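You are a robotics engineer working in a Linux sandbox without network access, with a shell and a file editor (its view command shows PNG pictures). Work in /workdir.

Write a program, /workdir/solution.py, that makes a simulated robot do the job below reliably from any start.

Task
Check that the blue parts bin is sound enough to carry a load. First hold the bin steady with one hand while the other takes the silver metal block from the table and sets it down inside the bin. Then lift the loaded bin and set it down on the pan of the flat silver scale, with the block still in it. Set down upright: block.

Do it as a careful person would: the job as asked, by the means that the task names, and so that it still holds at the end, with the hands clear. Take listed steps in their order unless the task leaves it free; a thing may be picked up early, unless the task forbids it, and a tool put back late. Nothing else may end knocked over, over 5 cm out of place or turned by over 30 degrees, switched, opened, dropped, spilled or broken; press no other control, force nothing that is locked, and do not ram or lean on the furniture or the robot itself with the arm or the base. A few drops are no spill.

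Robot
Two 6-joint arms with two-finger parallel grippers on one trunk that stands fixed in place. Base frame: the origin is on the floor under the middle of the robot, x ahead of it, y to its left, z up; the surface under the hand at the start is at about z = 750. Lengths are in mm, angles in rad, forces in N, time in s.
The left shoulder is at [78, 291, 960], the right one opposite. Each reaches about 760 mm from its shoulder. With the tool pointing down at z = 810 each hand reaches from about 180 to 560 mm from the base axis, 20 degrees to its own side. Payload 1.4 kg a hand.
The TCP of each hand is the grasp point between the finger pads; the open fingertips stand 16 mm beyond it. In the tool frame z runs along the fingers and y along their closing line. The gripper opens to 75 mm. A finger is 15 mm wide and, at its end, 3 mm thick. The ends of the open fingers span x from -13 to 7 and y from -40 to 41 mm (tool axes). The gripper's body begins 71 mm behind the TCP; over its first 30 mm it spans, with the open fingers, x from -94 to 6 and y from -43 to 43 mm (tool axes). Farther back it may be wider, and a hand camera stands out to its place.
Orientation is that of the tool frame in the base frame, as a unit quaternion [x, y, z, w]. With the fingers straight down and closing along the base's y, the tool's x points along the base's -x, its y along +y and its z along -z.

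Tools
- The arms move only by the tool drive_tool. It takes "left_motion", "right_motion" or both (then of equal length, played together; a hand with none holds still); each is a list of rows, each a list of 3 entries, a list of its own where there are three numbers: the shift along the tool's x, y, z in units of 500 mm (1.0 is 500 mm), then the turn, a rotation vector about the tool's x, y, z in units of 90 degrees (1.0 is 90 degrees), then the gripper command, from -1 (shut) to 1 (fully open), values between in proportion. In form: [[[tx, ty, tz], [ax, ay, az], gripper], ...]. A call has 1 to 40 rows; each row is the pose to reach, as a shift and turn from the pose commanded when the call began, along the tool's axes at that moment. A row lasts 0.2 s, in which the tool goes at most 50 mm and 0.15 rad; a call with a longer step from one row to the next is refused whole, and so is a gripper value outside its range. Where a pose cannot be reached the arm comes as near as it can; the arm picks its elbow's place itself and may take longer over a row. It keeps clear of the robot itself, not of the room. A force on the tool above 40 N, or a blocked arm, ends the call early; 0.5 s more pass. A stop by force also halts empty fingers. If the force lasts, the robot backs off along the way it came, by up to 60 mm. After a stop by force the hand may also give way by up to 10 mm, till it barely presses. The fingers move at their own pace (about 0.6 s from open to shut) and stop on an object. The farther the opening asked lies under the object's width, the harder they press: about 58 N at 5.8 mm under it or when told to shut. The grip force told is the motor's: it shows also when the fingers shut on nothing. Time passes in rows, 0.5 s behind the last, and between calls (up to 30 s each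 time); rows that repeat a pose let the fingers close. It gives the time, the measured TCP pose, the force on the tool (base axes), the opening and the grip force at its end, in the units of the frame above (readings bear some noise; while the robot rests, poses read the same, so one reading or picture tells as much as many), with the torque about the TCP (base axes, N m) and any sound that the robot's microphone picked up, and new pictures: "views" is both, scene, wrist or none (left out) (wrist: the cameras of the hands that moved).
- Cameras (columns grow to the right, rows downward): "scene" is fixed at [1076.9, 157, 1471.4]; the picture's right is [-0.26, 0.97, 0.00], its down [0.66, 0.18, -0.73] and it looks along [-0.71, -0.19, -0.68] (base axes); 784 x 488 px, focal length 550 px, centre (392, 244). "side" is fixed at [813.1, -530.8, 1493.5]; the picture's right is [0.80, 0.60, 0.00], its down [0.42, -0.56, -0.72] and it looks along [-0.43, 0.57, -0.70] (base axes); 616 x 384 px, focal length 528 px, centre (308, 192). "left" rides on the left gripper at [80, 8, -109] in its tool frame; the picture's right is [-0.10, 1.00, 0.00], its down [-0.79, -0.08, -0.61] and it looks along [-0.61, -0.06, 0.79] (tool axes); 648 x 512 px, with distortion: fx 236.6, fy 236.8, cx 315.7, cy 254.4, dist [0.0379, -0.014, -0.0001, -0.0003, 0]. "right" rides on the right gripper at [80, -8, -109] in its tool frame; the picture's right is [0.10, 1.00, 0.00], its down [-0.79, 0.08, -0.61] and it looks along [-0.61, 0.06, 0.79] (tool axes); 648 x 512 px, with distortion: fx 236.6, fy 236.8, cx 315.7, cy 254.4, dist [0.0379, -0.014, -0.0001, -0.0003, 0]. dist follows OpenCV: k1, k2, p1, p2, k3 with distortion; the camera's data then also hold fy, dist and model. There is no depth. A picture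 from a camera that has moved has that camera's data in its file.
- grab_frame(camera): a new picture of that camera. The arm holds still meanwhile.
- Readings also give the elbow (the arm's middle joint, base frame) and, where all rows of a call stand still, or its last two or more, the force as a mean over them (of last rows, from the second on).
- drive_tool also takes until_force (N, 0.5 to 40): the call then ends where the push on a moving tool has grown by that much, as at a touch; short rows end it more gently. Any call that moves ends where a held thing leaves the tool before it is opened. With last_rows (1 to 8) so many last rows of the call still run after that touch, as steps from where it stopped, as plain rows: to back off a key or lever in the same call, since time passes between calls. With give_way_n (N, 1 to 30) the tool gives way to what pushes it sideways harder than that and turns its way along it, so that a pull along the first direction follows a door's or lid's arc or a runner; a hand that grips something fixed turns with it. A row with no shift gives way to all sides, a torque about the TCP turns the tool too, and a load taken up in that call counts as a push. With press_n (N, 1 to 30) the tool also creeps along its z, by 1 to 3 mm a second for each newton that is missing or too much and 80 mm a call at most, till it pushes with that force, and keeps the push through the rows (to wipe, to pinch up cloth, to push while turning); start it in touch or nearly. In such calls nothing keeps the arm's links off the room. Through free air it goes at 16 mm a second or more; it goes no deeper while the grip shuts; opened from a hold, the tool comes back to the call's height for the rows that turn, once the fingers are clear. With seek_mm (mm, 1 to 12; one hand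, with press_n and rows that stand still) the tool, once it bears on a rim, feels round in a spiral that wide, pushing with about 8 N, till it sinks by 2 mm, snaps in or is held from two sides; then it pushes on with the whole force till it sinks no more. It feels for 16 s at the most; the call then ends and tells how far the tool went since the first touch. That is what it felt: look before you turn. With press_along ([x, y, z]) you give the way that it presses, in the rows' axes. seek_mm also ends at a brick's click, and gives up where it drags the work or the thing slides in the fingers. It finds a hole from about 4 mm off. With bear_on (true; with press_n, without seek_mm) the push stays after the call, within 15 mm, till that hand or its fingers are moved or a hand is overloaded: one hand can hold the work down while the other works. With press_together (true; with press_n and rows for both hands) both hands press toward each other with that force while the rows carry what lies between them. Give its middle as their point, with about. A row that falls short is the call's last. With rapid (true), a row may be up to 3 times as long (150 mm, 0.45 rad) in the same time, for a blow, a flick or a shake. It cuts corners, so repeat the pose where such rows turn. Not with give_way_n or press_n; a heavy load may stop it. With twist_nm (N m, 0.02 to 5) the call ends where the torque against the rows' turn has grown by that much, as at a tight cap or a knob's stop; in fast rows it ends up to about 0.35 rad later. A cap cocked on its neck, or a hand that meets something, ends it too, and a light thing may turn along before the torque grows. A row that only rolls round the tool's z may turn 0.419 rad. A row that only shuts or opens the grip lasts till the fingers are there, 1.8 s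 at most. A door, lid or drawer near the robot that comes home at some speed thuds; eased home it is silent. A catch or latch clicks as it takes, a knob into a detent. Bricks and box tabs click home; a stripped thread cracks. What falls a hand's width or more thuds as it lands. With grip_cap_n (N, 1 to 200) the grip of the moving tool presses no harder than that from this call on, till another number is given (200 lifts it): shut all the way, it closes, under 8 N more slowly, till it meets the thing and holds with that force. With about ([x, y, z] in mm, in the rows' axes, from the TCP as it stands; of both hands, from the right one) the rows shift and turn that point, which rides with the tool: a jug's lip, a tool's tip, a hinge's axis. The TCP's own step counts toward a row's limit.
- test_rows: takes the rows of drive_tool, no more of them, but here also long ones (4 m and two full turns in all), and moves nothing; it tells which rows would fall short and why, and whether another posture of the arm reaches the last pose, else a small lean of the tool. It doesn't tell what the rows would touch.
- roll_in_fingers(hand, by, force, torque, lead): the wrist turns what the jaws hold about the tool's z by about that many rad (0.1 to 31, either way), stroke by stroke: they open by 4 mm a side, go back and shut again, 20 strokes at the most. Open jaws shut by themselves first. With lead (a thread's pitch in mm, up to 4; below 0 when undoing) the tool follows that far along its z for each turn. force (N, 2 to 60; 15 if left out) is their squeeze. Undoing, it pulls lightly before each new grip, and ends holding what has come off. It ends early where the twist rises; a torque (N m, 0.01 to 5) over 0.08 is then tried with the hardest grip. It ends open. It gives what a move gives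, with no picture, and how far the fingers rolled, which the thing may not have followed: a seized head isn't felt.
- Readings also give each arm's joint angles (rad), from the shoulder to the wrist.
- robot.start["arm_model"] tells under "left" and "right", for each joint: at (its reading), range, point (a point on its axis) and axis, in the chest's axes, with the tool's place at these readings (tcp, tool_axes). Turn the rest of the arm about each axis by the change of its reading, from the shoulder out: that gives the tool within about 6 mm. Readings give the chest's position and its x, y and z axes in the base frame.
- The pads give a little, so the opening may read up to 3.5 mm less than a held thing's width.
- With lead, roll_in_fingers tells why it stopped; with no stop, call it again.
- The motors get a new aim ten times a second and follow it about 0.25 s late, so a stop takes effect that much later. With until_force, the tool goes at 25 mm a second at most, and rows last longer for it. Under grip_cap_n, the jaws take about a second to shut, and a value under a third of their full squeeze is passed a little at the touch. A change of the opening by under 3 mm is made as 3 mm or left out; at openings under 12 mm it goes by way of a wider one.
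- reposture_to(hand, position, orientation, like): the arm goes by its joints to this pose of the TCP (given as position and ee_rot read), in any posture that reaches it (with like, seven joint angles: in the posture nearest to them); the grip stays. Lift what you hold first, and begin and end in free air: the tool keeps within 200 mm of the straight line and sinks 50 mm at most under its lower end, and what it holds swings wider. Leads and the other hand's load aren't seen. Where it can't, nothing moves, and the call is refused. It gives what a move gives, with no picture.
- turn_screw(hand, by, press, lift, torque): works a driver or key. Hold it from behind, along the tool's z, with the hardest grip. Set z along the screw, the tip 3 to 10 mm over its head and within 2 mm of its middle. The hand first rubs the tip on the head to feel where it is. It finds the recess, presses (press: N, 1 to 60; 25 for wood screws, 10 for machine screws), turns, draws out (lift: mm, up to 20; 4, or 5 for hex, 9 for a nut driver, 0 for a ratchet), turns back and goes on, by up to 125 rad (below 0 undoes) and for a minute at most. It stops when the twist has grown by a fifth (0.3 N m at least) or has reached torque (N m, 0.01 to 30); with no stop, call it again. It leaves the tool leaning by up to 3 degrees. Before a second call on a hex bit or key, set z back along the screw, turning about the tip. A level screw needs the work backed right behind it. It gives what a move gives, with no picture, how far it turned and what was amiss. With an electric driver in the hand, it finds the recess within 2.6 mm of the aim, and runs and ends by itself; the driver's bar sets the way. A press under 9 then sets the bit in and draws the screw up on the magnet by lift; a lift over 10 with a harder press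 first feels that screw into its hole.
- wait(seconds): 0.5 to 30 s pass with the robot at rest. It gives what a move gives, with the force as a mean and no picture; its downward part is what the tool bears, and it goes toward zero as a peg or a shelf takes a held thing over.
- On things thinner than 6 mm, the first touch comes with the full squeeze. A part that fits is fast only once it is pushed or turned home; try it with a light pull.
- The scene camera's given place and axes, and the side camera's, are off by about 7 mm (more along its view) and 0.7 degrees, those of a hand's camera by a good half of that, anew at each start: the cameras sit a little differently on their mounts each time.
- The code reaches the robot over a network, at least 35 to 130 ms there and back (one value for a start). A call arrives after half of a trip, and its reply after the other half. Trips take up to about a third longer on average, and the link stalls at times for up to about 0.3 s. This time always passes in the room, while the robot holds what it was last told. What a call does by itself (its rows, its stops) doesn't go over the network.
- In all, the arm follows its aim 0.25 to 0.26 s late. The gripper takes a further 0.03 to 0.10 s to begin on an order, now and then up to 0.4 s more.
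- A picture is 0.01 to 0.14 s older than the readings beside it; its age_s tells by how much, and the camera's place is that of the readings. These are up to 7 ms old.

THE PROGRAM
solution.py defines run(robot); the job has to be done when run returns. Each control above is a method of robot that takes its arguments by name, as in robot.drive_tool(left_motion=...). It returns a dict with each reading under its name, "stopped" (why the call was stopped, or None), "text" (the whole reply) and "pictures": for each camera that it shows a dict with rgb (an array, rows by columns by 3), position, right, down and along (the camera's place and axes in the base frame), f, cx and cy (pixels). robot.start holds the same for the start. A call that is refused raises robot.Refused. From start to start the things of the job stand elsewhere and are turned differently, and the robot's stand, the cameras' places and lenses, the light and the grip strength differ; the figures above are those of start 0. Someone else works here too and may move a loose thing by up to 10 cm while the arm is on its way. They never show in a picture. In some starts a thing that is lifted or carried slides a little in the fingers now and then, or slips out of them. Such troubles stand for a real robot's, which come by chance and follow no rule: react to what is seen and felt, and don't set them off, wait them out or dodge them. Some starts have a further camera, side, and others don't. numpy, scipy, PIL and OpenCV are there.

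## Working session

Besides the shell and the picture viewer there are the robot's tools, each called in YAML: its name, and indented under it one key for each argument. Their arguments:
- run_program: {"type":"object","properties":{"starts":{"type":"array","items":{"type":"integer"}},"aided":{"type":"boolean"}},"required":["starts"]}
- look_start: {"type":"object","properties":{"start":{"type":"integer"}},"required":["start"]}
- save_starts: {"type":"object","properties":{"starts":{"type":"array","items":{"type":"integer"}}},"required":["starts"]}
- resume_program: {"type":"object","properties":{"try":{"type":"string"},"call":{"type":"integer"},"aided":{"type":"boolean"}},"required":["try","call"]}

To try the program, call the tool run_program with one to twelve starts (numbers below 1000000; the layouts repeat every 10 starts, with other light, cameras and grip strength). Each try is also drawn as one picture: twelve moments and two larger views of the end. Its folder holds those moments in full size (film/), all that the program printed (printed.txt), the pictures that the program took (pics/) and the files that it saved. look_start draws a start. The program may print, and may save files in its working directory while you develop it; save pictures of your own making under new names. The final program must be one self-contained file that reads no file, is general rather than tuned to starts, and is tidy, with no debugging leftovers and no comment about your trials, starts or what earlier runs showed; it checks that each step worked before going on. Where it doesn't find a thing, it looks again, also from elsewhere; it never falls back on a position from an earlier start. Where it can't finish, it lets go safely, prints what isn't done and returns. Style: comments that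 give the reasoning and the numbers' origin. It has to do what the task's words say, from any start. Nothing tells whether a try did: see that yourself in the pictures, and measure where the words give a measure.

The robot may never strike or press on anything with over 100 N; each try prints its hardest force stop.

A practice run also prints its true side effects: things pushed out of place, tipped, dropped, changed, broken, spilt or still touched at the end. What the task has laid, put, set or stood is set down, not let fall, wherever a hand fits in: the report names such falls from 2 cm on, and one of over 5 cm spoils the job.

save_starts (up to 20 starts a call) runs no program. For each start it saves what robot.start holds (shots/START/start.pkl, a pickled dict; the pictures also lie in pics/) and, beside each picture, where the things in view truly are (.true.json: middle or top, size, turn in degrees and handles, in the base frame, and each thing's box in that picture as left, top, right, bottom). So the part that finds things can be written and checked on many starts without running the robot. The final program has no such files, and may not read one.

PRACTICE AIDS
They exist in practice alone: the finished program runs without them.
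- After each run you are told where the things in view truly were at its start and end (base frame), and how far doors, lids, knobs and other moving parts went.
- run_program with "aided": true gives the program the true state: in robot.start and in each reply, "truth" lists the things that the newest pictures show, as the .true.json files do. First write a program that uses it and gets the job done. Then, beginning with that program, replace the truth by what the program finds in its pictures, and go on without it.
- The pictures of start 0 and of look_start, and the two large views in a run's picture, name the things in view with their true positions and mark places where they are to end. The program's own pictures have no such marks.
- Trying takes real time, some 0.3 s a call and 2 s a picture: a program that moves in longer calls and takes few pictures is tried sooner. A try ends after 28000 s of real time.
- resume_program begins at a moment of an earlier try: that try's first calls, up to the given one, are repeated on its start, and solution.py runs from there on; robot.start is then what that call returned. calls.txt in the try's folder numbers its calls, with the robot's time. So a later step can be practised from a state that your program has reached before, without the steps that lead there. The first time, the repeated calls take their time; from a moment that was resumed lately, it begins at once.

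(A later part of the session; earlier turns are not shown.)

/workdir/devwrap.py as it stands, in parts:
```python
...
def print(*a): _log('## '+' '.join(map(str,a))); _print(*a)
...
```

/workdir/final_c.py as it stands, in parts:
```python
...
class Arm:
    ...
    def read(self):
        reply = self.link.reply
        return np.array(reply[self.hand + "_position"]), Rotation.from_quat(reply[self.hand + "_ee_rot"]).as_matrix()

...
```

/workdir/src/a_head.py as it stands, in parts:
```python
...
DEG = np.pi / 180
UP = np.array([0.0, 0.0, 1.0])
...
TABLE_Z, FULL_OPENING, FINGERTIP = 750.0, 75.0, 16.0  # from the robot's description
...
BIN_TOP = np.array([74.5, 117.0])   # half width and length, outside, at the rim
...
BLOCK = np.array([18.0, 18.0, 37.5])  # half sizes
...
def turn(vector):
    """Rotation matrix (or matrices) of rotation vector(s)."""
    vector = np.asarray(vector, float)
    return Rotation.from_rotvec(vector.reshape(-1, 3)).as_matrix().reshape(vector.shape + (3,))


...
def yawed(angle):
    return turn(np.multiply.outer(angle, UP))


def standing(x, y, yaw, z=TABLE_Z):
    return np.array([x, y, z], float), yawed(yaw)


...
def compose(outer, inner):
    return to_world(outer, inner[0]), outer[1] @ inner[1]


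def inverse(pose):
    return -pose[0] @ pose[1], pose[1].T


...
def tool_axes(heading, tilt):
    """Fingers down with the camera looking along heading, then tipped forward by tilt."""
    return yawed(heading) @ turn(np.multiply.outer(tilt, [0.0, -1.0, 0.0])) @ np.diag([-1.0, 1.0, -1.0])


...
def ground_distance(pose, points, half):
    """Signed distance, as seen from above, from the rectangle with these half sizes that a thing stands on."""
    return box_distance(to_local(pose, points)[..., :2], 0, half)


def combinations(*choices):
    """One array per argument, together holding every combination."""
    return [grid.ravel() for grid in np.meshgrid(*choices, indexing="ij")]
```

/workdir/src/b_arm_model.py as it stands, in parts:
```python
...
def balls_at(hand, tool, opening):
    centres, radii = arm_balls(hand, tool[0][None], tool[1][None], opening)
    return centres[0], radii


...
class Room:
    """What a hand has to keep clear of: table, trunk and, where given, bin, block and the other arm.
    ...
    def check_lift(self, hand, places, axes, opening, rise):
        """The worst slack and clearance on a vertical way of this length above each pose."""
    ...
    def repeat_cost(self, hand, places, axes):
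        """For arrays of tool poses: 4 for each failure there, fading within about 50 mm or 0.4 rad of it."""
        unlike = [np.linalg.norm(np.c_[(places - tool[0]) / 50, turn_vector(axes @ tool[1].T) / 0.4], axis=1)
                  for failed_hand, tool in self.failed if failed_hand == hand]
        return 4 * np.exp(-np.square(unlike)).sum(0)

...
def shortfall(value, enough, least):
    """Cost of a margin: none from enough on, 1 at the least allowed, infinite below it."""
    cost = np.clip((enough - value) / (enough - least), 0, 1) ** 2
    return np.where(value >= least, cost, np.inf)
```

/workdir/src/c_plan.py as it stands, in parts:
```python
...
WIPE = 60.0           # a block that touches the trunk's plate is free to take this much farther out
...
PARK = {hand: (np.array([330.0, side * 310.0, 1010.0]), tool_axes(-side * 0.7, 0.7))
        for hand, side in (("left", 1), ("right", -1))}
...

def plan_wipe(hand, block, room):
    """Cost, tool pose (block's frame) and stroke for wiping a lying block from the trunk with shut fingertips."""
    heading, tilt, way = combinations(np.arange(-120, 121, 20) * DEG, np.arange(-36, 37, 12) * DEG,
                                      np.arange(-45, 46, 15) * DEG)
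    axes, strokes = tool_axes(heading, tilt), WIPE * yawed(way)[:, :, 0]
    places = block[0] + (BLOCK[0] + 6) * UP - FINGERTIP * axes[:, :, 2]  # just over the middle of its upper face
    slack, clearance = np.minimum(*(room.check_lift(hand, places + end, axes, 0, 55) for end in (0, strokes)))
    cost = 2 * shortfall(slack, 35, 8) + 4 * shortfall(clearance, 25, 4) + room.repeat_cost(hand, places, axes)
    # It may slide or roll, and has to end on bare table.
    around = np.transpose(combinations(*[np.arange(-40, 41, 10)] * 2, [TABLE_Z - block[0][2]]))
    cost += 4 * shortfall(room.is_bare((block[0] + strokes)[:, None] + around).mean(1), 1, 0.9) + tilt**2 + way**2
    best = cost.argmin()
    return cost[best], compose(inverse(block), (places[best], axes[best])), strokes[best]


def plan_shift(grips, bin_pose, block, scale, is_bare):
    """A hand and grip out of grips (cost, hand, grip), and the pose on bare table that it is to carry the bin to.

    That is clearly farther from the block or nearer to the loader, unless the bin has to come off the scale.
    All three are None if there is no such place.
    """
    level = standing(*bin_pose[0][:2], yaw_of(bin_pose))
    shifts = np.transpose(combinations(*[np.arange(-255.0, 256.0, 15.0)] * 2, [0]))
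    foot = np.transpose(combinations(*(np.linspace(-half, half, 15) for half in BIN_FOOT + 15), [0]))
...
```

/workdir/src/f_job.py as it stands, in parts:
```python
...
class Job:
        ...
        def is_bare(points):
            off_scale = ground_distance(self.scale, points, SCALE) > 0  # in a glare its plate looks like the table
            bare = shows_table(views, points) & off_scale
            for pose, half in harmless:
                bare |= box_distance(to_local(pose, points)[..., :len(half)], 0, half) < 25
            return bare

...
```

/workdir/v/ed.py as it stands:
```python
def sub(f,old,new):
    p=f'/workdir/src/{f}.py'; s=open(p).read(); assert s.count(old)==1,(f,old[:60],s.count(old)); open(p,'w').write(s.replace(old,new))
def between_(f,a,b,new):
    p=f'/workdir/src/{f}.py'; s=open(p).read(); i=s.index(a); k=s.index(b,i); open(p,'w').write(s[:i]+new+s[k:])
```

View /workdir/runs/041_start133/film.png

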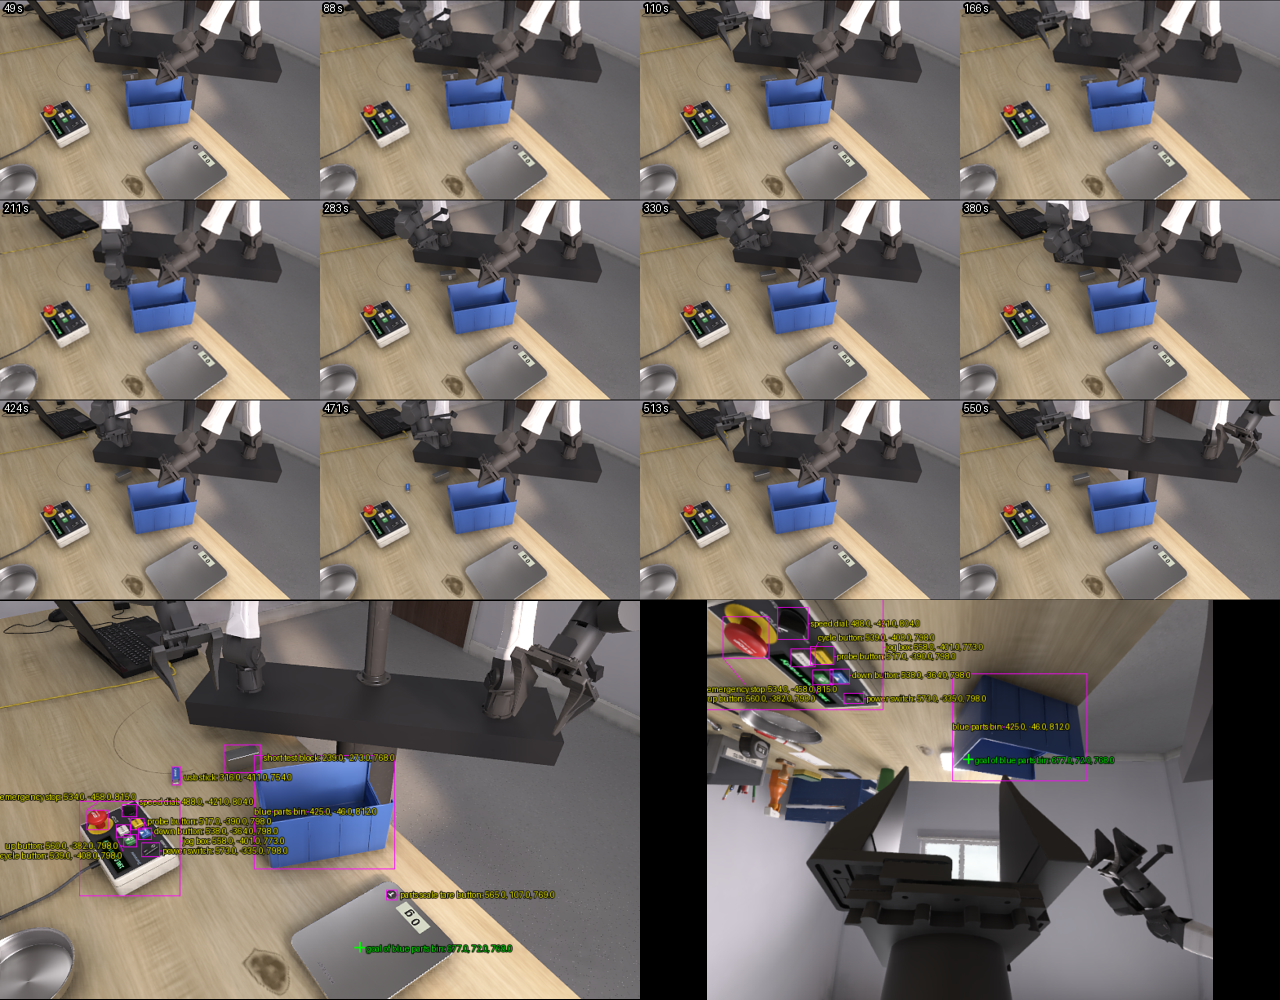

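```bash
cd /workdir && export OMP_NUM_THREADS=1 OPENBLAS_NUM_THREADS=1 && cat > v/e19.py <<'E'
from ed import *
between_('c_plan','def plan_wipe(','def plan_shift(','''def plan_wipe(hand, block, room):
    """Cost, tool pose (block's frame) and stroke for wiping a lying block from the trunk with shut fingertips.

    They start just over its upper face, behind the middle if there is room: nearer the front they would slip off.
    """
    heading, tilt, way, back = combinations(np.arange(-120, 121, 20) * DEG, np.arange(-36, 37, 12) * DEG,
                                            np.arange(-45, 46, 15) * DEG, [0.0, 5.0, 9.0])
    axes, ahead = tool_axes(heading, tilt), yawed(way)[:, :, 0]
    places = block[0] + (BLOCK[0] + 6) * UP - back[:, None] * ahead - FINGERTIP * axes[:, :, 2]
    slack, clearance = np.minimum(*(room.check_lift(hand, places + end * ahead, axes, 0, 55) for end in (0, WIPE)))
    around = np.transpose(combinations(*[np.arange(-40, 41, 10)] * 2, [-BLOCK[0]]))
    bare = room.is_bare((block[0] + WIPE * ahead)[:, None] + around).mean(1)  # where the block is to end
    cost = 2 * shortfall(slack, 35, 8) + 3 * shortfall(clearance, 20, 4) + 4 * shortfall(bare, 1, 0.9)
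    cost += tilt**2 + way**2 - back / 4 + room.repeat_cost(hand, places, axes)
    best = cost.argmin()
    return cost[best], compose(inverse(block), (places[best], axes[best])), WIPE * ahead[best]


''')
E
(cd v && python3 e19.py); cat src/*.py | awk 'length>120'; cat > t66.py <<'E'
from rp import *
bin_=standing(413,-61,-160*DEG)
isb=lambda p: (ground_distance(bin_,p,BIN_TOP)>10)
room=Room(bin_,None,balls_at('left',PARK['left'],75),isb)
for y in (-330,-270,-200,-110,-40):
    row=[]
    for x in range(176,236,8):
        blk=np.array([x,y,768.]),yawed(90*DEG)@turn([0,np.pi/2,0]); t=time.time()
        c,touch,s=plan_wipe('right',blk,room); T=compose(blk,touch); row.append('%d:%4.1f b%2.0f'%(x,c,np.linalg.norm((T[0]+16*T[1][:,2]-blk[0])[:2])) if np.isfinite(c) else '%d:   -    '%x)
    print(y,' '.join(row),'%.1fs'%(time.time()-t))
E
python3 t66.py; sed -n '/def clear_block/,/def make_room/p' src/f_job.py
```

```text
-330 176:   -     184: 1.6 b 0 192:-0.4 b 9 200:-1.9 b 9 208:-2.2 b 9 216:-2.2 b 9 224:-2.2 b 9 232:-2.2 b 9 0.3s
-270 176:   -     184: 1.6 b 0 192:-0.4 b 9 200:-1.9 b 9 208:-2.2 b 9 216:-2.2 b 9 224:-2.2 b 9 232:-2.2 b 9 0.3s
-200 176:   -     184: 1.6 b 0 192:-0.4 b 9 200:-1.9 b 9 208:-2.2 b 9 216:-2.2 b 9 224:-2.2 b 9 232:-2.2 b 9 0.3s
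-110 176:   -     184: 1.6 b 0 192:-0.4 b 9 200:-1.7 b 9 208:-2.2 b 9 216:-2.2 b 9 224:-2.2 b 9 232:-2.1 b 9 0.3s
-40 176:   -     184: 1.7 b 0 192:-0.3 b 9 200:-1.4 b 9 208:-1.4 b 9 216:-1.9 b 9 224:-1.7 b 9 232:-1.6 b 9 0.2s
    def clear_block(self):
        """Take a block that is not upright, or can't be loaded from there, to a better place; False if no hand can."""
        for arm in self.free_arms:
            self.park(arm)
        is_bare = self.bare_test((self.block, BLOCK + 5))
        if self.wipe_block(is_bare):
            return True
        loader = loader_for(self.scale)
        plans = [(*plan_clearing(arm.hand, loader, self.block, self.bin, self.room(arm, is_bare=is_bare)), arm)
                 for arm in self.free_arms]
        _, hold, spot, arm = min(plans, key=lambda plan: plan[0])
        if hold is not None and (not is_upright(self.block) or gap(spot, self.block)[0] > 45):
            self.move_block(arm, hold, spot)
            return True
        if self.holder is None:
            return False
        self.let_go(self.holder)
        return self.clear_block()

    def wipe_block(self, is_bare):
        """Draw out a block that lies so near the trunk that a finger hardly fits behind it. Tells whether it did."""
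        rooms = {arm: self.room(arm, is_bare=is_bare) for arm in self.free_arms}
        picks = [cost for arm in rooms for cost, _ in plan_picks(arm.hand, self.block, self.room(arm))]
        cramped = box_distance(self.block[0], *TRUNK_BOXES[0]) < 75 and min(picks, default=np.inf) > 3
        if not (cramped and is_lying(self.block)):
            return False
        cost, touch, stroke, arm = min(((*plan_wipe(arm.hand, self.block, room), arm) for arm, room in rooms.items()),
                                       key=lambda plan: plan[0])
        if not np.isfinite(cost):
            return False
        self.approach(arm, "block", touch, 0)
        before = self.block
        arm.wipe(stroke, 10)  # a few times the block's weight, so that the fingertips take it along
        self.let_go(arm)
        if not self.seek("block", self.see_block) or not differ(self.block, before, 15, 20 * DEG):
            raise Trouble("the block did not come out from beside the trunk")
        return True

    def make_room(self):
```

```bash
cd /workdir && ls && cat build.sh && sh build.sh && wc -l solution.py && awk 'length>120' solution.py | wc -l && grep -n -i -E "truth|pickle|open\(|debug|start[0-9]" solution.py | head; python3 -c "import ast;ast.parse(open('solution.py').read());print('ok')"; cp solution.py final_d.py; diff final_c.py final_d.py | wc -l
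```

```text
__pycache__
build.sh
dev.py
devwrap.py
exp2.py
exp3.py
film.py
final_a.py
final_b.py
final_c.py
geo.py
kin_try.py
lib0.py
mkexp.py
mont.py
pics
pmap.py
rp.py
rp2.py
runs
shots
solution.py
src
src_v1
src_v2
src_v3
src_v4
src_v5
src_v6
src_v7
src_v8
start0
summ.py
t1.py
t10.py
t11.py
t12.py
t13.py
t14.py
t15.py
t15b.py
t16.py
t17.py
t18.py
t19.py
t2.py
t20.py
t21.py
t22.py
t23.py
t24.py
t25.py
t26.py
t27.py
t28.py
t29.py
t3.py
t30.py
t31.py
t32.py
t33.py
t34.py
t35.py
t36.py
t37.py
t38.py
t39.py
t4.py
t40.py
t41.py
t42.py
t43.py
t44.py
t45.py
t46.py
t47.py
t48.py
t49.py
t5.py
t50.py
t51.py
t52.py
t53.py
t54.py
t55.py
t56.py
t57.py
t58.py
t59.py
t6.py
t60.py
t61.py
t62.py
t63.py
t64.py
t65.py
t66.py
t7.py
t8.py
t9.py
tplan.py
tr.py
v
cd /workdir; cat src/a_head.py src/b_arm_model.py src/c_plan.py src/d_vision.py src/e_motion.py src/f_job.py "$@" > solution.py; python3 -m py_compile solution.py
1916 solution.py
0
ok
220
```

```bash
cd /workdir && diff final_c.py final_d.py
```

```text
26c26
< TABLE_Z, FULL_OPENING = 750.0, 75.0  # from the robot's description
---
> TABLE_Z, FULL_OPENING, FINGERTIP = 750.0, 75.0, 16.0  # from the robot's description
156,157c156,159
< # The plate that carries both arms, and the mast on it (middle, half sizes), from pictures.
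< TRUNK_BOXES = [([30, 0, 860], [105, 420, 35]), ([0, 0, 1200], [35, 35, 350])]
---
> # The plate that carries both arms, the mast on it and the two swivels (middle, half sizes): their sizes
> # in pictures, with the 7 mm or so by which test_rows shows the robot to keep off them.
> TRUNK_BOXES = [([44, 0, 825], [126, 440, 34]), ([0, 0, 1200], [35, 35, 350]),
>                *((swivel - 40 * UP, [52, 52, 70]) for swivel in SWIVEL.values())]
189,191c191,193
<     links = [shoulder + share * (elbow - shoulder) for share in np.linspace(0, 1, 6)]
<     links += [elbow + share * (wrist - elbow) for share in np.linspace(0, 1, 7)[1:]]
<     links += [crossing, crossing + 35 * front, crossing + 65 * front]  # the yaw motor stands out in front
---
>     links = [crossing + 65 * front, crossing + 35 * front, crossing]  # the yaw motor stands out in front
>     links += [wrist + share * (elbow - wrist) for share in np.linspace(0, 1, 7)[:-1]]
>     links += [elbow + share * (shoulder - elbow) for share in np.linspace(0, 1, 6)]
236c238,241
<     """What a hand has to keep clear of: table, trunk and, where given, bin, block and the other arm."""
---
>     """What a hand has to keep clear of: table, trunk and, where given, bin, block and the other arm.
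> 
>     is_bare tests points on the table; failed lists (hand, tool pose) of grips that have just failed.
>     """
240,241c245,246
<     def __init__(self, bin_pose=None, block=None, other_arm=None, is_bare=None):
<         self.bin_pose, self.is_bare = bin_pose, is_bare
---
>     def __init__(self, bin_pose=None, block=None, other_arm=None, is_bare=None, failed=()):
>         self.bin_pose, self.is_bare, self.failed = bin_pose, is_bare, failed
259a265
>         centres, radii = centres[:, :-2], radii[:-2]  # the last two sit on the trunk
285a292,297
>     def repeat_cost(self, hand, places, axes):
>         """For arrays of tool poses: 4 for each failure there, fading within about 50 mm or 0.4 rad of it."""
>         unlike = [np.linalg.norm(np.c_[(places - tool[0]) / 50, turn_vector(axes @ tool[1].T) / 0.4], axis=1)
>                   for failed_hand, tool in self.failed if failed_hand == hand]
>         return 4 * np.exp(-np.square(unlike)).sum(0)
> 
310a323
> WIPE = 60.0           # a block that touches the trunk's plate is free to take this much farther out
383c396
< def plan_grips(hand, bin_pose, block):
---
> def plan_grips(hand, bin_pose, block, failed):
393,394c406,408
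<     room = Room(bin_pose, block, balls_at(OTHER[hand], PARK[OTHER[hand]], FULL_OPENING))
<     slack, clearance = room.check_lift(hand, to_world(bin_pose, places), bin_pose[1] @ axes, WALL_OPENING, WALL_RISE)
---
>     room = Room(bin_pose, block, balls_at(OTHER[hand], PARK[OTHER[hand]], FULL_OPENING), failed=failed)
>     tool = to_world(bin_pose, places), bin_pose[1] @ axes
>     slack, clearance = room.check_lift(hand, *tool, WALL_OPENING, WALL_RISE)
399c413
<     return by_cost(cost + 0.5 * tilt**2, (places, axes))
---
>     return by_cost(cost + 0.5 * tilt**2 + room.repeat_cost(hand, *tool), (places, axes))
402c416
< def plan_carries(bin_pose, block, scale):
---
> def plan_carries(bin_pose, block, scale, failed):
405c419
<             for hand in OTHER for cost, grip in plan_grips(hand, bin_pose, block)]
---
>             for hand in OTHER for cost, grip in plan_grips(hand, bin_pose, block, failed)]
408c422
< def plan_carry(bin_pose, block, scale):
---
> def plan_carry(bin_pose, block, scale, failed):
410c424
<     options = [(cost + carry, hand, grip) for cost, hand, grip, carry in plan_carries(bin_pose, block, scale)
---
>     options = [(cost + carry, hand, grip) for cost, hand, grip, carry in plan_carries(bin_pose, block, scale, failed)
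429c443,444
<     cost = 2 * shortfall(slack, 35, 8) + 4 * shortfall(clearance, 25, 4) + room.clutter_cost(hand, *tool, BLOCK_OPENING)
---
>     cost = 2 * shortfall(slack, 35, 8) + 4 * shortfall(clearance, 25, 4)
>     cost += room.clutter_cost(hand, *tool, BLOCK_OPENING) + room.repeat_cost(hand, *tool)
480c495
< def plan_hold(bin_pose, block, scale):
---
> def plan_hold(bin_pose, block, scale, failed):
483c498
<                       in plan_carries(bin_pose, block, scale)), key=lambda option: option[0])
---
>                       in plan_carries(bin_pose, block, scale, failed)), key=lambda option: option[0])
489c504
<         room = Room(bin_pose, other_arm=balls_at(hand, compose(bin_pose, grip), BIN_WALL))
---
>         room = Room(bin_pose, other_arm=balls_at(hand, compose(bin_pose, grip), BIN_WALL), failed=failed)
510c525
<     for roomy in ground_distance(bin_pose, places, BIN_TOP), box_distance(places, *TRUNK_BOXES[0]) - 30:
---
>     for roomy in ground_distance(bin_pose, places, BIN_TOP), box_distance(places, *TRUNK_BOXES[0]):
529a545,562
> def plan_wipe(hand, block, room):
>     """Cost, tool pose (block's frame) and stroke for wiping a lying block from the trunk with shut fingertips.
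> 
>     They start just over its upper face, behind the middle if there is room: nearer the front they would slip off.
>     """
>     heading, tilt, way, back = combinations(np.arange(-120, 121, 20) * DEG, np.arange(-36, 37, 12) * DEG,
>                                             np.arange(-45, 46, 15) * DEG, [0.0, 5.0, 9.0])
>     axes, ahead = tool_axes(heading, tilt), yawed(way)[:, :, 0]
>     places = block[0] + (BLOCK[0] + 6) * UP - back[:, None] * ahead - FINGERTIP * axes[:, :, 2]
>     slack, clearance = np.minimum(*(room.check_lift(hand, places + end * ahead, axes, 0, 55) for end in (0, WIPE)))
>     around = np.transpose(combinations(*[np.arange(-40, 41, 10)] * 2, [-BLOCK[0]]))
>     bare = room.is_bare((block[0] + WIPE * ahead)[:, None] + around).mean(1)  # where the block is to end
>     cost = 2 * shortfall(slack, 35, 8) + 3 * shortfall(clearance, 20, 4) + 4 * shortfall(bare, 1, 0.9)
>     cost += tilt**2 + way**2 - back / 4 + room.repeat_cost(hand, places, axes)
>     best = cost.argmin()
>     return cost[best], compose(inverse(block), (places[best], axes[best])), WIPE * ahead[best]
> 
> 
1117c1150
<     def drive(self, hand, rows):
---
>     def drive(self, hand, rows, **options):
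1119c1152
<             self.reply = self.robot.drive_tool(**{hand + "_motion": rows}, views="none")
---
>             self.reply = self.robot.drive_tool(**{hand + "_motion": rows}, views="none", **options)
1205c1238
<     def drive(self, aim, speed, rest=1):
---
>     def drive(self, aim, speed, rest=1, **options):
1218c1251
<             self.link.drive(self.hand, rows)
---
>             self.link.drive(self.hand, rows, **options)
1252a1286,1293
>     def wipe(self, stroke, force):
>         """Press straight down with this force, keep it up through a level stroke, and come off again."""
>         goal, press = self.read[0] + stroke, {"press_n": force, "press_along": (-UP @ self.aim[1]).tolist()}
>         self.drive(self.aim, GENTLE, **press)
>         for _ in range(2):  # against the friction the tool trails its aim by about 35 mm
>             self.drive(shifted(self.aim, (goal - self.read[0]) * [1, 1, 0]), GENTLE, **press)
>         self.set_aim(shifted(self.read, 20 * UP))
> 
1317a1359
>         self.failed = []       # (hand, tool pose) of the grips tried since then
1324c1366
<         return Room(self.bin, self.block if block else None, self.arms[OTHER[arm.hand]].balls(), is_bare)
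---
>         return Room(self.bin, self.block if block else None, self.arms[OTHER[arm.hand]].balls(), is_bare, self.failed)
1558,1559c1600,1601
<     def take(self, arm, name, grip, opening, widths, see):
<         """Grip the bin or the block. The hand looks twice on its way down, and goes by what its own camera sees."""
---
>     def approach(self, arm, name, grip, opening):
>         """Bring the tool to this pose on the bin or the block. The hand looks twice on its way, and goes by that."""
1561a1604
>         self.failed.append((arm.hand, compose(thing, grip)))  # till it has worked
1571c1614
<             found, before = see([arm]), thing
---
>             found, before = self.see_bin([arm]) if name == "bin" else self.see_block([arm], as_it_was=True), thing
1577a1621
>                 self.failed.pop()  # no fault of the grip
1594c1638,1642
<         grip = compose(inverse(thing), arm.pose)
---
> 
>     def take(self, arm, name, grip, opening, widths):
>         """Grip the bin or the block, and check that the fingers end between these widths."""
>         self.approach(arm, name, grip, opening)
>         grip = compose(inverse(getattr(self, name)), arm.pose)
1599c1647
<         arm.grip, self.troubles = grip, 0
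---
>         arm.grip, self.troubles, self.failed = grip, 0, []
1644c1692
<         self.take(arm, "bin", grip, WALL_OPENING, (1.5, 5.5), self.see_bin)
---
>         self.take(arm, "bin", grip, WALL_OPENING, (1.5, 5.5))
1655c1703
<         hand, grip = plan_carry(self.bin, self.block, self.scale)
---
>         hand, grip = plan_carry(self.bin, self.block, self.scale, self.failed)
1662c1710
<         self.take(arm, "block", hold, BLOCK_OPENING, (32, 40), lambda arms: self.see_block(arms, as_it_was=True))
---
>         self.take(arm, "block", hold, BLOCK_OPENING, (32, 40))
1684c1732
<             _, hand, grip = plan_hold(self.bin, self.block, self.scale)
---
>             _, hand, grip = plan_hold(self.bin, self.block, self.scale, self.failed)
1692c1740
<         if held_before and plan_hold(self.bin, self.block, self.scale)[0] < DETOUR_COST:
---
>         if held_before and plan_hold(self.bin, self.block, self.scale, self.failed)[0] < DETOUR_COST:
1704a1753,1754
>         if self.wipe_block(is_bare):
>             return True
1716a1767,1785
>     def wipe_block(self, is_bare):
>         """Draw out a block that lies so near the trunk that a finger hardly fits behind it. Tells whether it did."""
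>         rooms = {arm: self.room(arm, is_bare=is_bare) for arm in self.free_arms}
>         picks = [cost for arm in rooms for cost, _ in plan_picks(arm.hand, self.block, self.room(arm))]
>         cramped = box_distance(self.block[0], *TRUNK_BOXES[0]) < 75 and min(picks, default=np.inf) > 3
>         if not (cramped and is_lying(self.block)):
>             return False
>         cost, touch, stroke, arm = min(((*plan_wipe(arm.hand, self.block, room), arm) for arm, room in rooms.items()),
>                                        key=lambda plan: plan[0])
>         if not np.isfinite(cost):
>             return False
>         self.approach(arm, "block", touch, 0)
>         before = self.block
>         arm.wipe(stroke, 10)  # a few times the block's weight, so that the fingertips take it along
>         self.let_go(arm)
>         if not self.seek("block", self.see_block) or not differ(self.block, before, 15, 20 * DEG):
>             raise Trouble("the block did not come out from beside the trunk")
>         return True
> 
1719c1788,1789
<         grips = [(cost + 2, hand, grip) for hand in OTHER for cost, grip in plan_grips(hand, self.bin, self.block)]
---
>         grips = [(cost + 2, hand, grip) for hand in OTHER
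>                  for cost, grip in plan_grips(hand, self.bin, self.block, self.failed)]
```

```bash
cd /workdir && cp -r src src_v9 && cat v/resume133.py && sh build.sh devwrap.py v/resume133.py && ls runs | tail -12
```

```text
FAULT=()
def _resumed(robot):
    robot.start['pictures']={c:robot.grab_frame(camera=c)['pictures'][c] for c in('scene','side','left','right')}
    job=Job(robot); a=job.arms['left']; a.asked_opening=0
    job.bin=job.cameras.adopt(job.see_bin(list(job.arms.values()))); job.holder=a; a.grip=compose(inverse(job.bin),a.pose)
    job.block=standing(228,-272,2.06,900); job.top_known=False
    print('finish',job.finish())
_run=_resumed
034_start135
034_start136
034_start137
034_start138
034_start139
035_start133
036_start133
037_start3
038_start7
039_start133
040_start133
041_start133
```

resume_program:
  try: "034_start133"
  call: 29
  aided: true

```text
start 133: the program ran to its end; ended at 433 s after 299 calls; force stops 0; side effects: none; picture: runs/042_start133/film.png
truly, at the start (base frame, mm): blue parts bin middle [413.0, -61.0, 812.0], turned -160.0 degrees; short test block middle [228.0, -272.0, 787.0], turned 118.0 degrees; parts scale pan top [677.0, 72.0, 768.0], turned -135.0 degrees; usb stick middle [316.0, -411.0, 754.0], turned -65.0 degrees; parts scale tare button middle [565.0, 107.0, 769.0], slid to -0.0 (shut 0.0, open 2.0); down button middle [538.0, -364.0, 798.0], slid to -0.0 (shut 0.0, open 3.0); probe button middle [517.0, -390.0, 798.0], slid to -0.0 (shut 0.0, open 3.0); speed dial middle [488.0, -421.0, 804.0], turned to 70.0 degrees (shut 0.0, open 70.0); power switch middle [573.0, -335.0, 798.0], turned to 20.0 degrees (shut 0.0, open 20.0); up button middle [560.0, -382.0, 798.0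], slid to -0.0 (shut 0.0, open 3.0); cycle button middle [539.0, -408.0, 798.0], slid to -0.0 (shut 0.0, open 3.0); jog box middle [558.0, -401.0, 773.0], turned -129.0 degrees; emergency stop middle [534.0, -458.0, 815.0], slid to 0.0 (shut 0.0, open 7.0)
truly, at the end (base frame, mm): blue parts bin middle [681.0, 77.0, 830.0], turned -171.0 degrees; short test block middle [680.0, 30.0, 809.0], turned -79.0 degrees; cover bin top [681.0, 77.0, 772.0], turned -171.0 degrees; parts scale pan top [677.0, 72.0, 768.0], turned -135.0 degrees; usb stick middle [317.0, -422.0, 754.0], turned -65.0 degrees; speed dial middle [488.0, -421.0, 804.0], turned to 70.0 degrees (shut 0.0, open 70.0); probe button middle [517.0, -390.0, 798.0], slid to -0.0 (shut 0.0, open 3.0); down button middle [538.0, -364.0, 798.0], slid to -0.0 (shut 0.0, open 3.0); cycle button middle [539.0, -408.0, 798.0], slid to -0.0 (shut 0.0, open 3.0); up button middle [560.0, -382.0, 798.0], slid to -0.0 (shut 0.0, open 3.0); power switch middle [573.0, -335.0, 798.0], turned to 20.0 degrees (shut 0.0, open 20.0); emergency stop middle [534.0, -458.0, 815.0], slid to 0.0 (shut 0.0, open 7.0); jog box middle [558.0, -401.0, 773.0], turned -129.0 degrees; parts scale tare button middle [565.0, 107.0, 769.0], slid to -0.0 (shut 0.0, open 2.0)
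truly, parts that move: parts scale tare button slides from 0 (shut) to 2 (open) mm: -0 at the start, -0 to -0 on the way, -0 at the end; down button slides from 0 (shut) to 3 (open) mm: -0 at the start, -0 to -0 on the way, -0 at the end; probe button slides from 0 (shut) to 3 (open) mm: -0 at the start, -0 to -0 on the way, -0 at the end; speed dial turns from 0 (shut) to 70 (open) degrees: 70 at the start, 70 to 70 on the way, 70 at the end; power switch turns from 0 (shut) to 20 (open) degrees: 20 at the start, 20 to 20 on the way, 20 at the end; up button slides from 0 (shut) to 3 (open) mm: -0 at the start, -0 to -0 on the way, -0 at the end; cycle button slides from 0 (shut) to 3 (open) mm: -0 at the start, -0 to -0 on the way, -0 at the end; emergency stop slides from 0 (shut) to 7 (open) mm: 0 at the start, 0 to 0 on the way, 0 at the end
Trouble: the block is not where it was.
Trouble: it slipped out of the right hand.
Trouble: it slipped out of the right hand.
finish True
```

View /workdir/runs/042_start133/film.png

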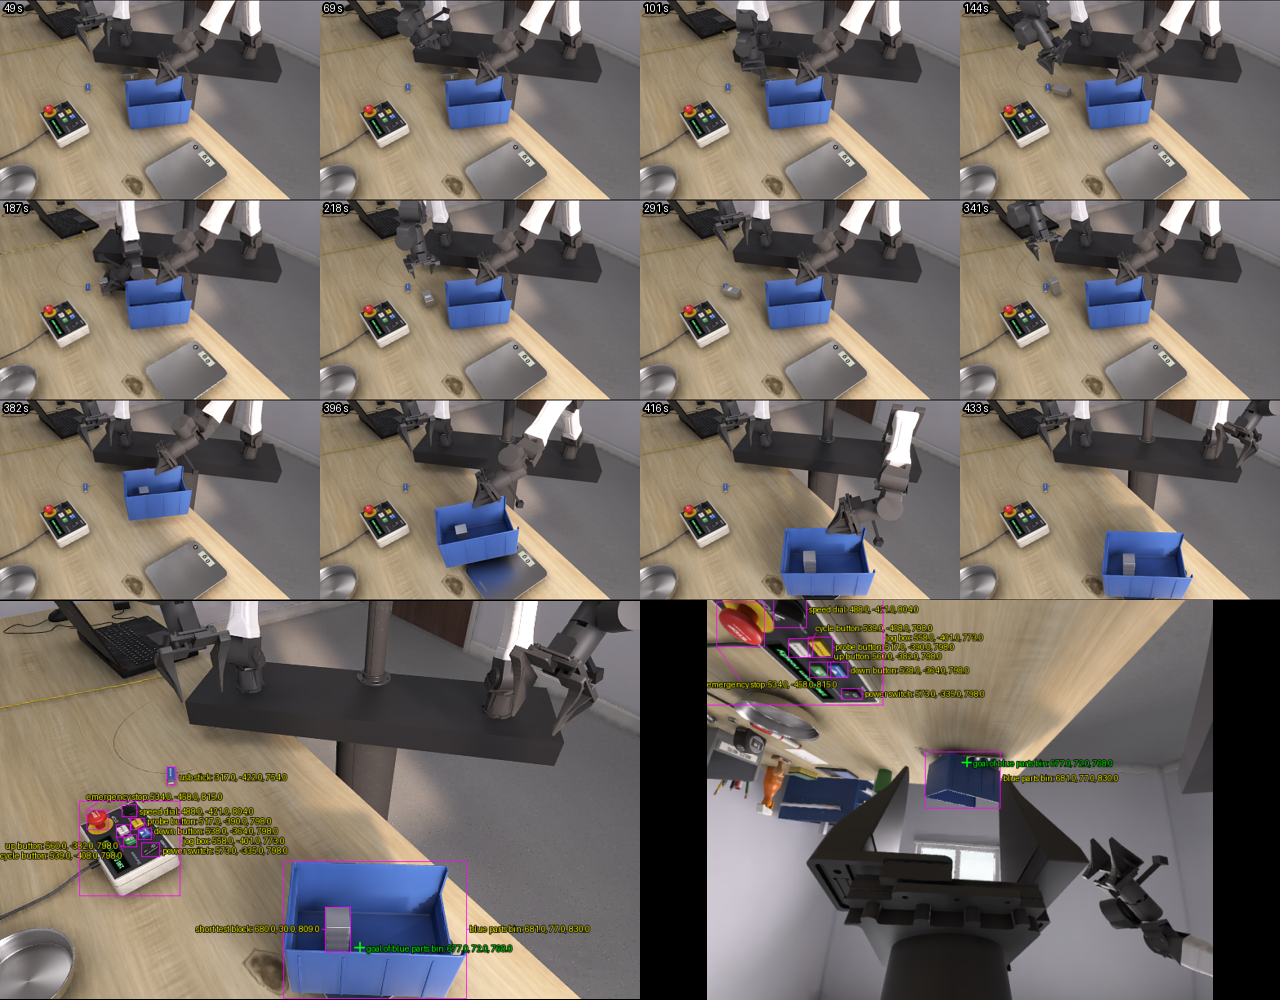

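```bash
cd /workdir && cut -c1-170 runs/042_start133/log.txt | head -120; sh build.sh; cmp solution.py final_d.py && echo clean
```

```text
4 50s see_bin 1.46 (411 -59 812 y-160 t0) [413 -62 813 y-160 t0] sc si ri[-7,2,1,0,1,0]
4 50s see_bin 1.64 (411 -60 812 y-160 t0) [413 -62 813 y-160 t0] sc si ri[-7,1,2,0,1,0]
4 50s see_footing 1.64 (411 -60 812 y-160 t0) [413 -62 813 y-160 t0] sc si ri[-7,1,2,0,1,0]
4 50s see_scale 1.45 (677 72 768 y-135 t0) [677 72 768 y-135 t0] sc si
4 50s see_block 0.65 (201 -240 768 y109 t90) [199 -241 768 y-164 t90] si
5 59s look_at True right [ 184.4 -247.   768. ] [-0.6 -0.3  0.7]
8 59s see_block 1.44 (199 -240 768 y145 t90) [199 -241 768 y-164 t90] sc si ri[-2,5,5,1,1,0]
10 63s find_top known True (201 -240 768 y109 t90) [199 -241 768 y-164 t90]
17 69s see_block 1.72 (198 -239 768 y38 t90) [199 -241 768 y-164 t90] sc si ri[-4,-1,6,-1,0,1]
21 72s see_block 1.61 (197 -239 768 y10 t90) [199 -241 768 y-164 t90] sc si ri[1,-2,6,-2,2,1]
22 75s approach right [ 191.7 -243.6  809.7] z [-1.6  1.3 -9.8] F [0.7, -0.8, 2.8]
  PRESS time_s: 75.9 | left_position: [337.8, -72.9, 858.0] | left_ee_rot: [0.497, 0.716, -0.28, 0.403] | left_contact_force: [0.2, 0.4, -0.9] | left_mean force: [-0.04, 
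  PRESS time_s: 78.5 | left_position: [337.8, -72.8, 858.0] | left_ee_rot: [0.497, 0.716, -0.28, 0.403] | left_contact_force: [-0.2, -0.9, -0.6] | left_wrist_torque: [-0.
  PRESS time_s: 80.5 | left_position: [337.8, -72.8, 858.0] | left_ee_rot: [0.498, 0.715, -0.28, 0.402] | left_contact_force: [-0.3, 0.3, -0.3] | left_wrist_torque: [-0.0
32 90s see_block 1.09 (239 -233 768 y-146 t90) [241 -235 768 y-165 t90] sc si
32 90s wipe_block True (239 -233 768 y-146 t90) [241 -235 768 y-165 t90]
32 90s see_bin 1.65 (411 -61 813 y-160 t0) [413 -62 813 y-160 t0] sc si ri[-5,2,5,-1,2,0]
32 90s see_footing 1.65 (411 -61 813 y-160 t0) [413 -62 813 y-160 t0] sc si ri[-5,2,5,-1,2,0]
32 90s see_scale inf (677 72 768 y-135 t0) [677 72 768 y-135 t0] 
32 90s see_block 1.07 (240 -234 768 y-146 t90) [241 -235 768 y-165 t90] sc si
32 90s wipe_block False (240 -234 768 y-146 t90) [241 -235 768 y-165 t90]
36 98s see_block 1.63 (239 -233 768 y-151 t90) [241 -235 768 y-165 t90] sc si ri[-3,-2,5,-2,2,0]
40 101s see_block 1.19 (240 -234 768 y-92 t90) [241 -235 768 y-165 t90] si ri[-3,-2,6,-1,2,0]
41 104s approach right [ 241.6 -233.9  774.4] z [  0.   0. -10.] F [0.0, -0.4, 1.6]
42 106s take block right open 35.7 grip [-6.4 -1.9 -0.6] 90
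45 108s watch_block 0.68 (243 -231 823 y-104 t90) [246 -233 822 y-100 t90] grip [-4.8  1.2 -2.4] 90
48 122s watch_block 0.68 (333 -325 818 y78 t108) [338 -321 810 y84 t100] grip [-9.8  1.5 -3.9] 108
52 129s set_down (330 -330 768 y0 t90) held (332 -332 778 y-77 t88) F [-3.1, 0.8, 14.7]
59 138s see_bin 1.64 (411 -61 813 y-160 t0) [413 -62 812 y-160 t0] sc si ri[-7,2,4,-1,2,0]
59 138s see_footing 1.64 (411 -61 813 y-160 t0) [413 -62 812 y-160 t0] sc si ri[-7,2,4,-1,2,0]
59 138s see_scale inf (677 72 768 y-135 t0) [677 72 768 y-135 t0] 
59 138s see_block 1.20 (338 -328 768 y-166 t90) [339 -329 768 y-102 t90] sc si
59 138s wipe_block False (338 -328 768 y-166 t90) [339 -329 768 y-102 t90]
63 144s see_block 1.84 (337 -329 768 y179 t90) [339 -329 768 y-102 t90] sc si ri[-2,4,7,-1,1,1]
67 146s see_block 1.70 (391 -335 768 y-161 t90) [393 -335 768 y-11 t90] sc si ri[-1,4,5,0,1,1]
## Trouble: the block is not where it was.
73 152s see_bin 1.63 (411 -62 813 y-160 t0) [413 -62 812 y-160 t0] sc si ri[-6,0,2,0,2,0]
73 152s see_footing 1.63 (411 -62 813 y-160 t0) [413 -62 812 y-160 t0] sc si ri[-6,0,2,0,2,0]
73 152s see_scale inf (677 72 768 y-135 t0) [677 72 768 y-135 t0] 
73 152s see_block 1.50 (392 -335 768 y-171 t90) [393 -335 768 y-11 t90] sc si ri[-6,0,3,-1,1,0]
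73 152s wipe_block False (392 -335 768 y-171 t90) [393 -335 768 y-11 t90]
77 158s see_block 1.72 (391 -336 768 y171 t90) [393 -335 768 y-11 t90] sc si ri[-2,5,7,0,1,1]
81 160s see_block 1.41 (391 -335 768 y-97 t90) [393 -335 768 y-11 t90] sc si ri[-1,1,6,-1,1,1]
82 163s approach right [ 391.3 -348.   775.9] z [ 1.   6.  -7.9] F [-0.2, 1.0, 2.1]
83 165s take block right open 35.7 grip [-7.9  2.5 12.5] 53
86 168s watch_block 0.52 (391 -339 823 y-131 t89) [394 -338 821 y-138 t90] grip [-6.2  1.3 10.1] 52
90 179s watch_block 0.64 (335 -339 816 y-59 t13) [336 -328 817 y-60 t2] grip [-11.4   1.2  18.7] 40
94 185s set_down (330 -330 788 y-60 t0) held (335 -332 786 y-60 t2) F [-1.9, -0.8, 6.3]
101 196s see_bin 1.61 (410 -62 813 y-160 t0) [413 -62 812 y-160 t0] sc si ri[-5,1,4,-1,2,0]
101 196s see_footing 1.61 (410 -62 813 y-160 t0) [413 -62 812 y-160 t0] sc si ri[-5,1,4,-1,2,0]
101 196s see_scale inf (677 72 768 y-135 t0) [677 72 768 y-135 t0] 
101 196s see_block 1.16 (331 -316 787 y-60 t0) [333 -316 787 y-61 t0] sc si ri[-5,1,5,-1,2,0]
105 200s see_block 1.55 (330 -316 787 y-61 t0) [333 -316 787 y-61 t0] sc si ri[-3,1,6,-1,2,0]
109 202s see_block 1.38 (330 -315 787 y-61 t0) [333 -316 787 y-61 t0] sc si ri[-2,0,6,-1,2,0]
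110 206s approach right [ 333.  -315.5  813.8] z [ 2.4  1.2 -9.6] F [-0.5, 0.5, 2.1]
111 207s take block right open 35.7 grip [ 1.4  2.3 26.3] 15
  STOP stopped in row 9 (right hand): the held thing left the tool; the commanded pose is now the measured one
## Trouble: it slipped out of the right hand.
118 214s see_bin 1.61 (410 -62 813 y-160 t0) [413 -62 812 y-160 t0] sc si ri[-7,1,2,-1,2,0]
118 214s see_footing 1.61 (410 -62 813 y-160 t0) [413 -62 812 y-160 t0] sc si ri[-7,1,2,-1,2,0]
118 214s see_scale inf (677 72 768 y-135 t0) [677 72 768 y-135 t0] 
118 214s see_block 1.63 (382 -284 768 y-55 t90) [384 -284 768 y-55 t90] sc si ri[-6,0,3,-1,1,0]
118 214s find_top known True (382 -284 768 y-55 t90) [384 -284 768 y-55 t90]
118 214s wipe_block False (382 -284 768 y-55 t90) [384 -284 768 y-55 t90]
122 218s see_block 1.86 (381 -284 768 y-55 t90) [384 -284 768 y-55 t90] sc si ri[-2,-1,6,-1,2,0]
126 221s see_block 1.52 (381 -284 768 y-56 t90) [384 -284 768 y-55 t90] sc si ri[-2,-1,7,-2,3,0]
127 224s approach right [ 373.6 -291.9  776.3] z [ 1.8  1.1 -9.8] F [0.6, -0.1, 0.8]
128 226s take block right open 35.7 grip [  2.5  -8.3 -10.2] 102
131 229s watch_block 0.53 (379 -284 824 y-55 t90) [381 -284 820 y-55 t90] grip [  1.9  -5.5 -10.2] 102
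135 243s watch_block 0.70 (361 -359 824 y170 t91) [360 -354 822 y171 t93] grip [ 1.  -6.4 -9.5] 103
138 247s set_down (360 -360 768 y170 t90) held (356 -360 769 y170 t90) F [-1.2, 0.8, 8.6]
145 260s see_bin 1.66 (410 -62 813 y-160 t0) [413 -62 812 y-160 t0] sc si ri[-7,1,6,-1,2,0]
145 260s see_footing 1.66 (410 -62 813 y-160 t0) [413 -62 812 y-160 t0] sc si ri[-7,1,6,-1,2,0]
145 260s see_scale inf (677 72 768 y-135 t0) [677 72 768 y-135 t0] 
145 260s see_block 1.16 (354 -355 768 y171 t90) [356 -355 768 y171 t90] sc si
145 260s wipe_block False (354 -355 768 y171 t90) [356 -355 768 y171 t90]
149 270s see_block 1.52 (354 -356 768 y170 t90) [356 -355 768 y171 t90] sc si ri[-4,5,6,0,1,0]
153 273s see_block 1.20 (353 -356 768 y170 t90) [356 -355 768 y171 t90] sc ri[-3,4,5,0,1,0]
154 276s approach right [ 351.3 -370.2  775.2] z [ 1.   5.1 -8.6] F [-0.4, -0.3, 1.5]
155 278s take block right open 35.7 grip [-1.2 -7.2 14.5] 59
  STOP stopped in row 5 (right hand): the held thing left the tool; the commanded pose is now the measured one
## Trouble: it slipped out of the right hand.
163 291s see_bin 1.62 (410 -62 813 y-160 t0) [413 -62 812 y-160 t0] sc si ri[-6,-1,2,-1,2,0]
163 291s see_footing 1.62 (410 -62 813 y-160 t0) [413 -62 812 y-160 t0] sc si ri[-6,-1,2,-1,2,0]
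163 291s see_scale inf (677 72 768 y-135 t0) [677 72 768 y-135 t0] 
163 291s see_block 1.09 (357 -369 768 y171 t90) [359 -368 768 y171 t90] sc si
163 291s find_top known True (357 -369 768 y171 t90) [359 -368 768 y171 t90]
163 291s wipe_block False (357 -369 768 y171 t90) [359 -368 768 y171 t90]
167 301s see_block 1.37 (356 -369 768 y171 t90) [359 -368 768 y171 t90] sc si ri[-4,3,4,1,1,1]
171 303s see_block 1.25 (355 -369 768 y171 t90) [359 -368 768 y171 t90] sc ri[-2,3,4,1,1,1]
172 306s approach right [ 354.  -384.4  774.9] z [ 0.9  5.1 -8.5] F [-0.1, 0.6, 2.1]
173 308s take block right open 35.7 grip [-1.1 -6.9 15. ] 59
176 311s watch_block 0.71 (356 -371 823 y171 t89) [360 -370 821 y172 t89] grip [ 0.1 -5.5 15.2] 58
179 325s watch_block 0.72 (326 -357 823 y-40 t1) [330 -355 821 y-40 t2] grip [ 1.4 -6.5 18.9] 58
182 330s set_down (330 -360 788 y-40 t0) held (335 -363 789 y-41 t2) F [-3.3, 1.3, 9.2]
189 338s see_bin 1.59 (410 -62 813 y-160 t0) [413 -62 812 y-160 t0] sc si ri[-7,-1,3,-1,2,0]
189 338s see_footing 1.59 (410 -62 813 y-160 t0) [413 -62 812 y-160 t0] sc si ri[-7,-1,3,-1,2,0]
189 338s see_scale inf (677 72 768 y-135 t0) [677 72 768 y-135 t0] 
189 338s see_block 0.93 (338 -360 787 y-42 t0) [340 -360 787 y-41 t0] sc si
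193 341s see_block 1.58 (338 -361 787 y-42 t0) [340 -360 787 y-41 t0] sc si ri[-3,3,7,0,2,0]
197 344s see_block 1.42 (338 -360 787 y-42 t0) [340 -360 787 y-41 t0] sc si ri[-2,0,8,0,2,0]
198 347s approach right [ 339.2 -359.3  814.1] z [ 1.8  1.9 -9.7] F [-0.2, 0.2, 0.9]
199 349s take block right open 35.7 grip [ 0.6  1.6 26.6] 15
202 353s watch_block 0.64 (335 -362 940 y-42 t1) [337 -360 936 y-40 t1] grip [ 1.4  4.8 23.3] 15
204 358s watch_block 0.74 (414 -112 941 y-70 t1) [419 -119 936 y-69 t3] grip [ 1.3  5.8 22.6] 15
204 358s watch_rim 0.75 (413 -121 938 y-70 t1) [419 -119 936 y-69 t3]
208 365s set_down (414 -108 792 y-70 t0) held (413 -108 794 y-70 t0) F [-0.9, 0.5, 5.0]
215 373s see_bin 1.62 (410 -63 813 y-160 t0) [413 -62 812 y-160 t0] sc si ri[-6,-1,2,-1,2,0]
215 373s see_footing 1.62 (410 -63 813 y-160 t0) [413 -62 812 y-160 t0] sc si ri[-6,-1,2,-1,2,0]
215 373s see_scale inf (677 72 768 y-135 t0) [677 72 768 y-135 t0] 
215 373s see_block 0.79 (419 -109 792 y-69 t0) [421 -108 791 y-68 t0] sc ri[-6,-1,2,-1,2,0]
224 382s watch_bin 0.91 (408 -67 860 y-160 t1) [410 -66 859 y-160 t1] blk [417 -113 838 y-68 t1]
224 382s see_scale inf (677 72 768 y-135 t0) [677 72 768 y-135 t0] 
232 386s watch_bin 0.91 (467 -66 863 y-160 t3) [469 -65 862 y-160 t3] blk [476 -111 839 y-68 t3]
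232 386s see_scale inf (677 72 768 y-135 t0) [677 72 768 y-135 t0] 
241 392s watch_bin 0.90 (540 -51 864 y-161 t0) [542 -51 865 y-161 t0] blk [549 -98 844 y-69 t0]
241 392s see_scale inf (677 72 768 y-135 t0) [677 72 768 y-135 t0] 
249 396s watch_bin 0.84 (595 -27 861 y-158 t4) [597 -26 862 y-157 t4] blk [606 -71 837 y-65 t4]
249 396s see_scale inf (677 72 768 y-135 t0) [677 72 768 y-135 t0] 
260 403s watch_bin 0.86 (644 -15 866 y-160 t0) [646 -15 867 y-159 t1] blk [654 -62 846 y-67 t1]
clean
```

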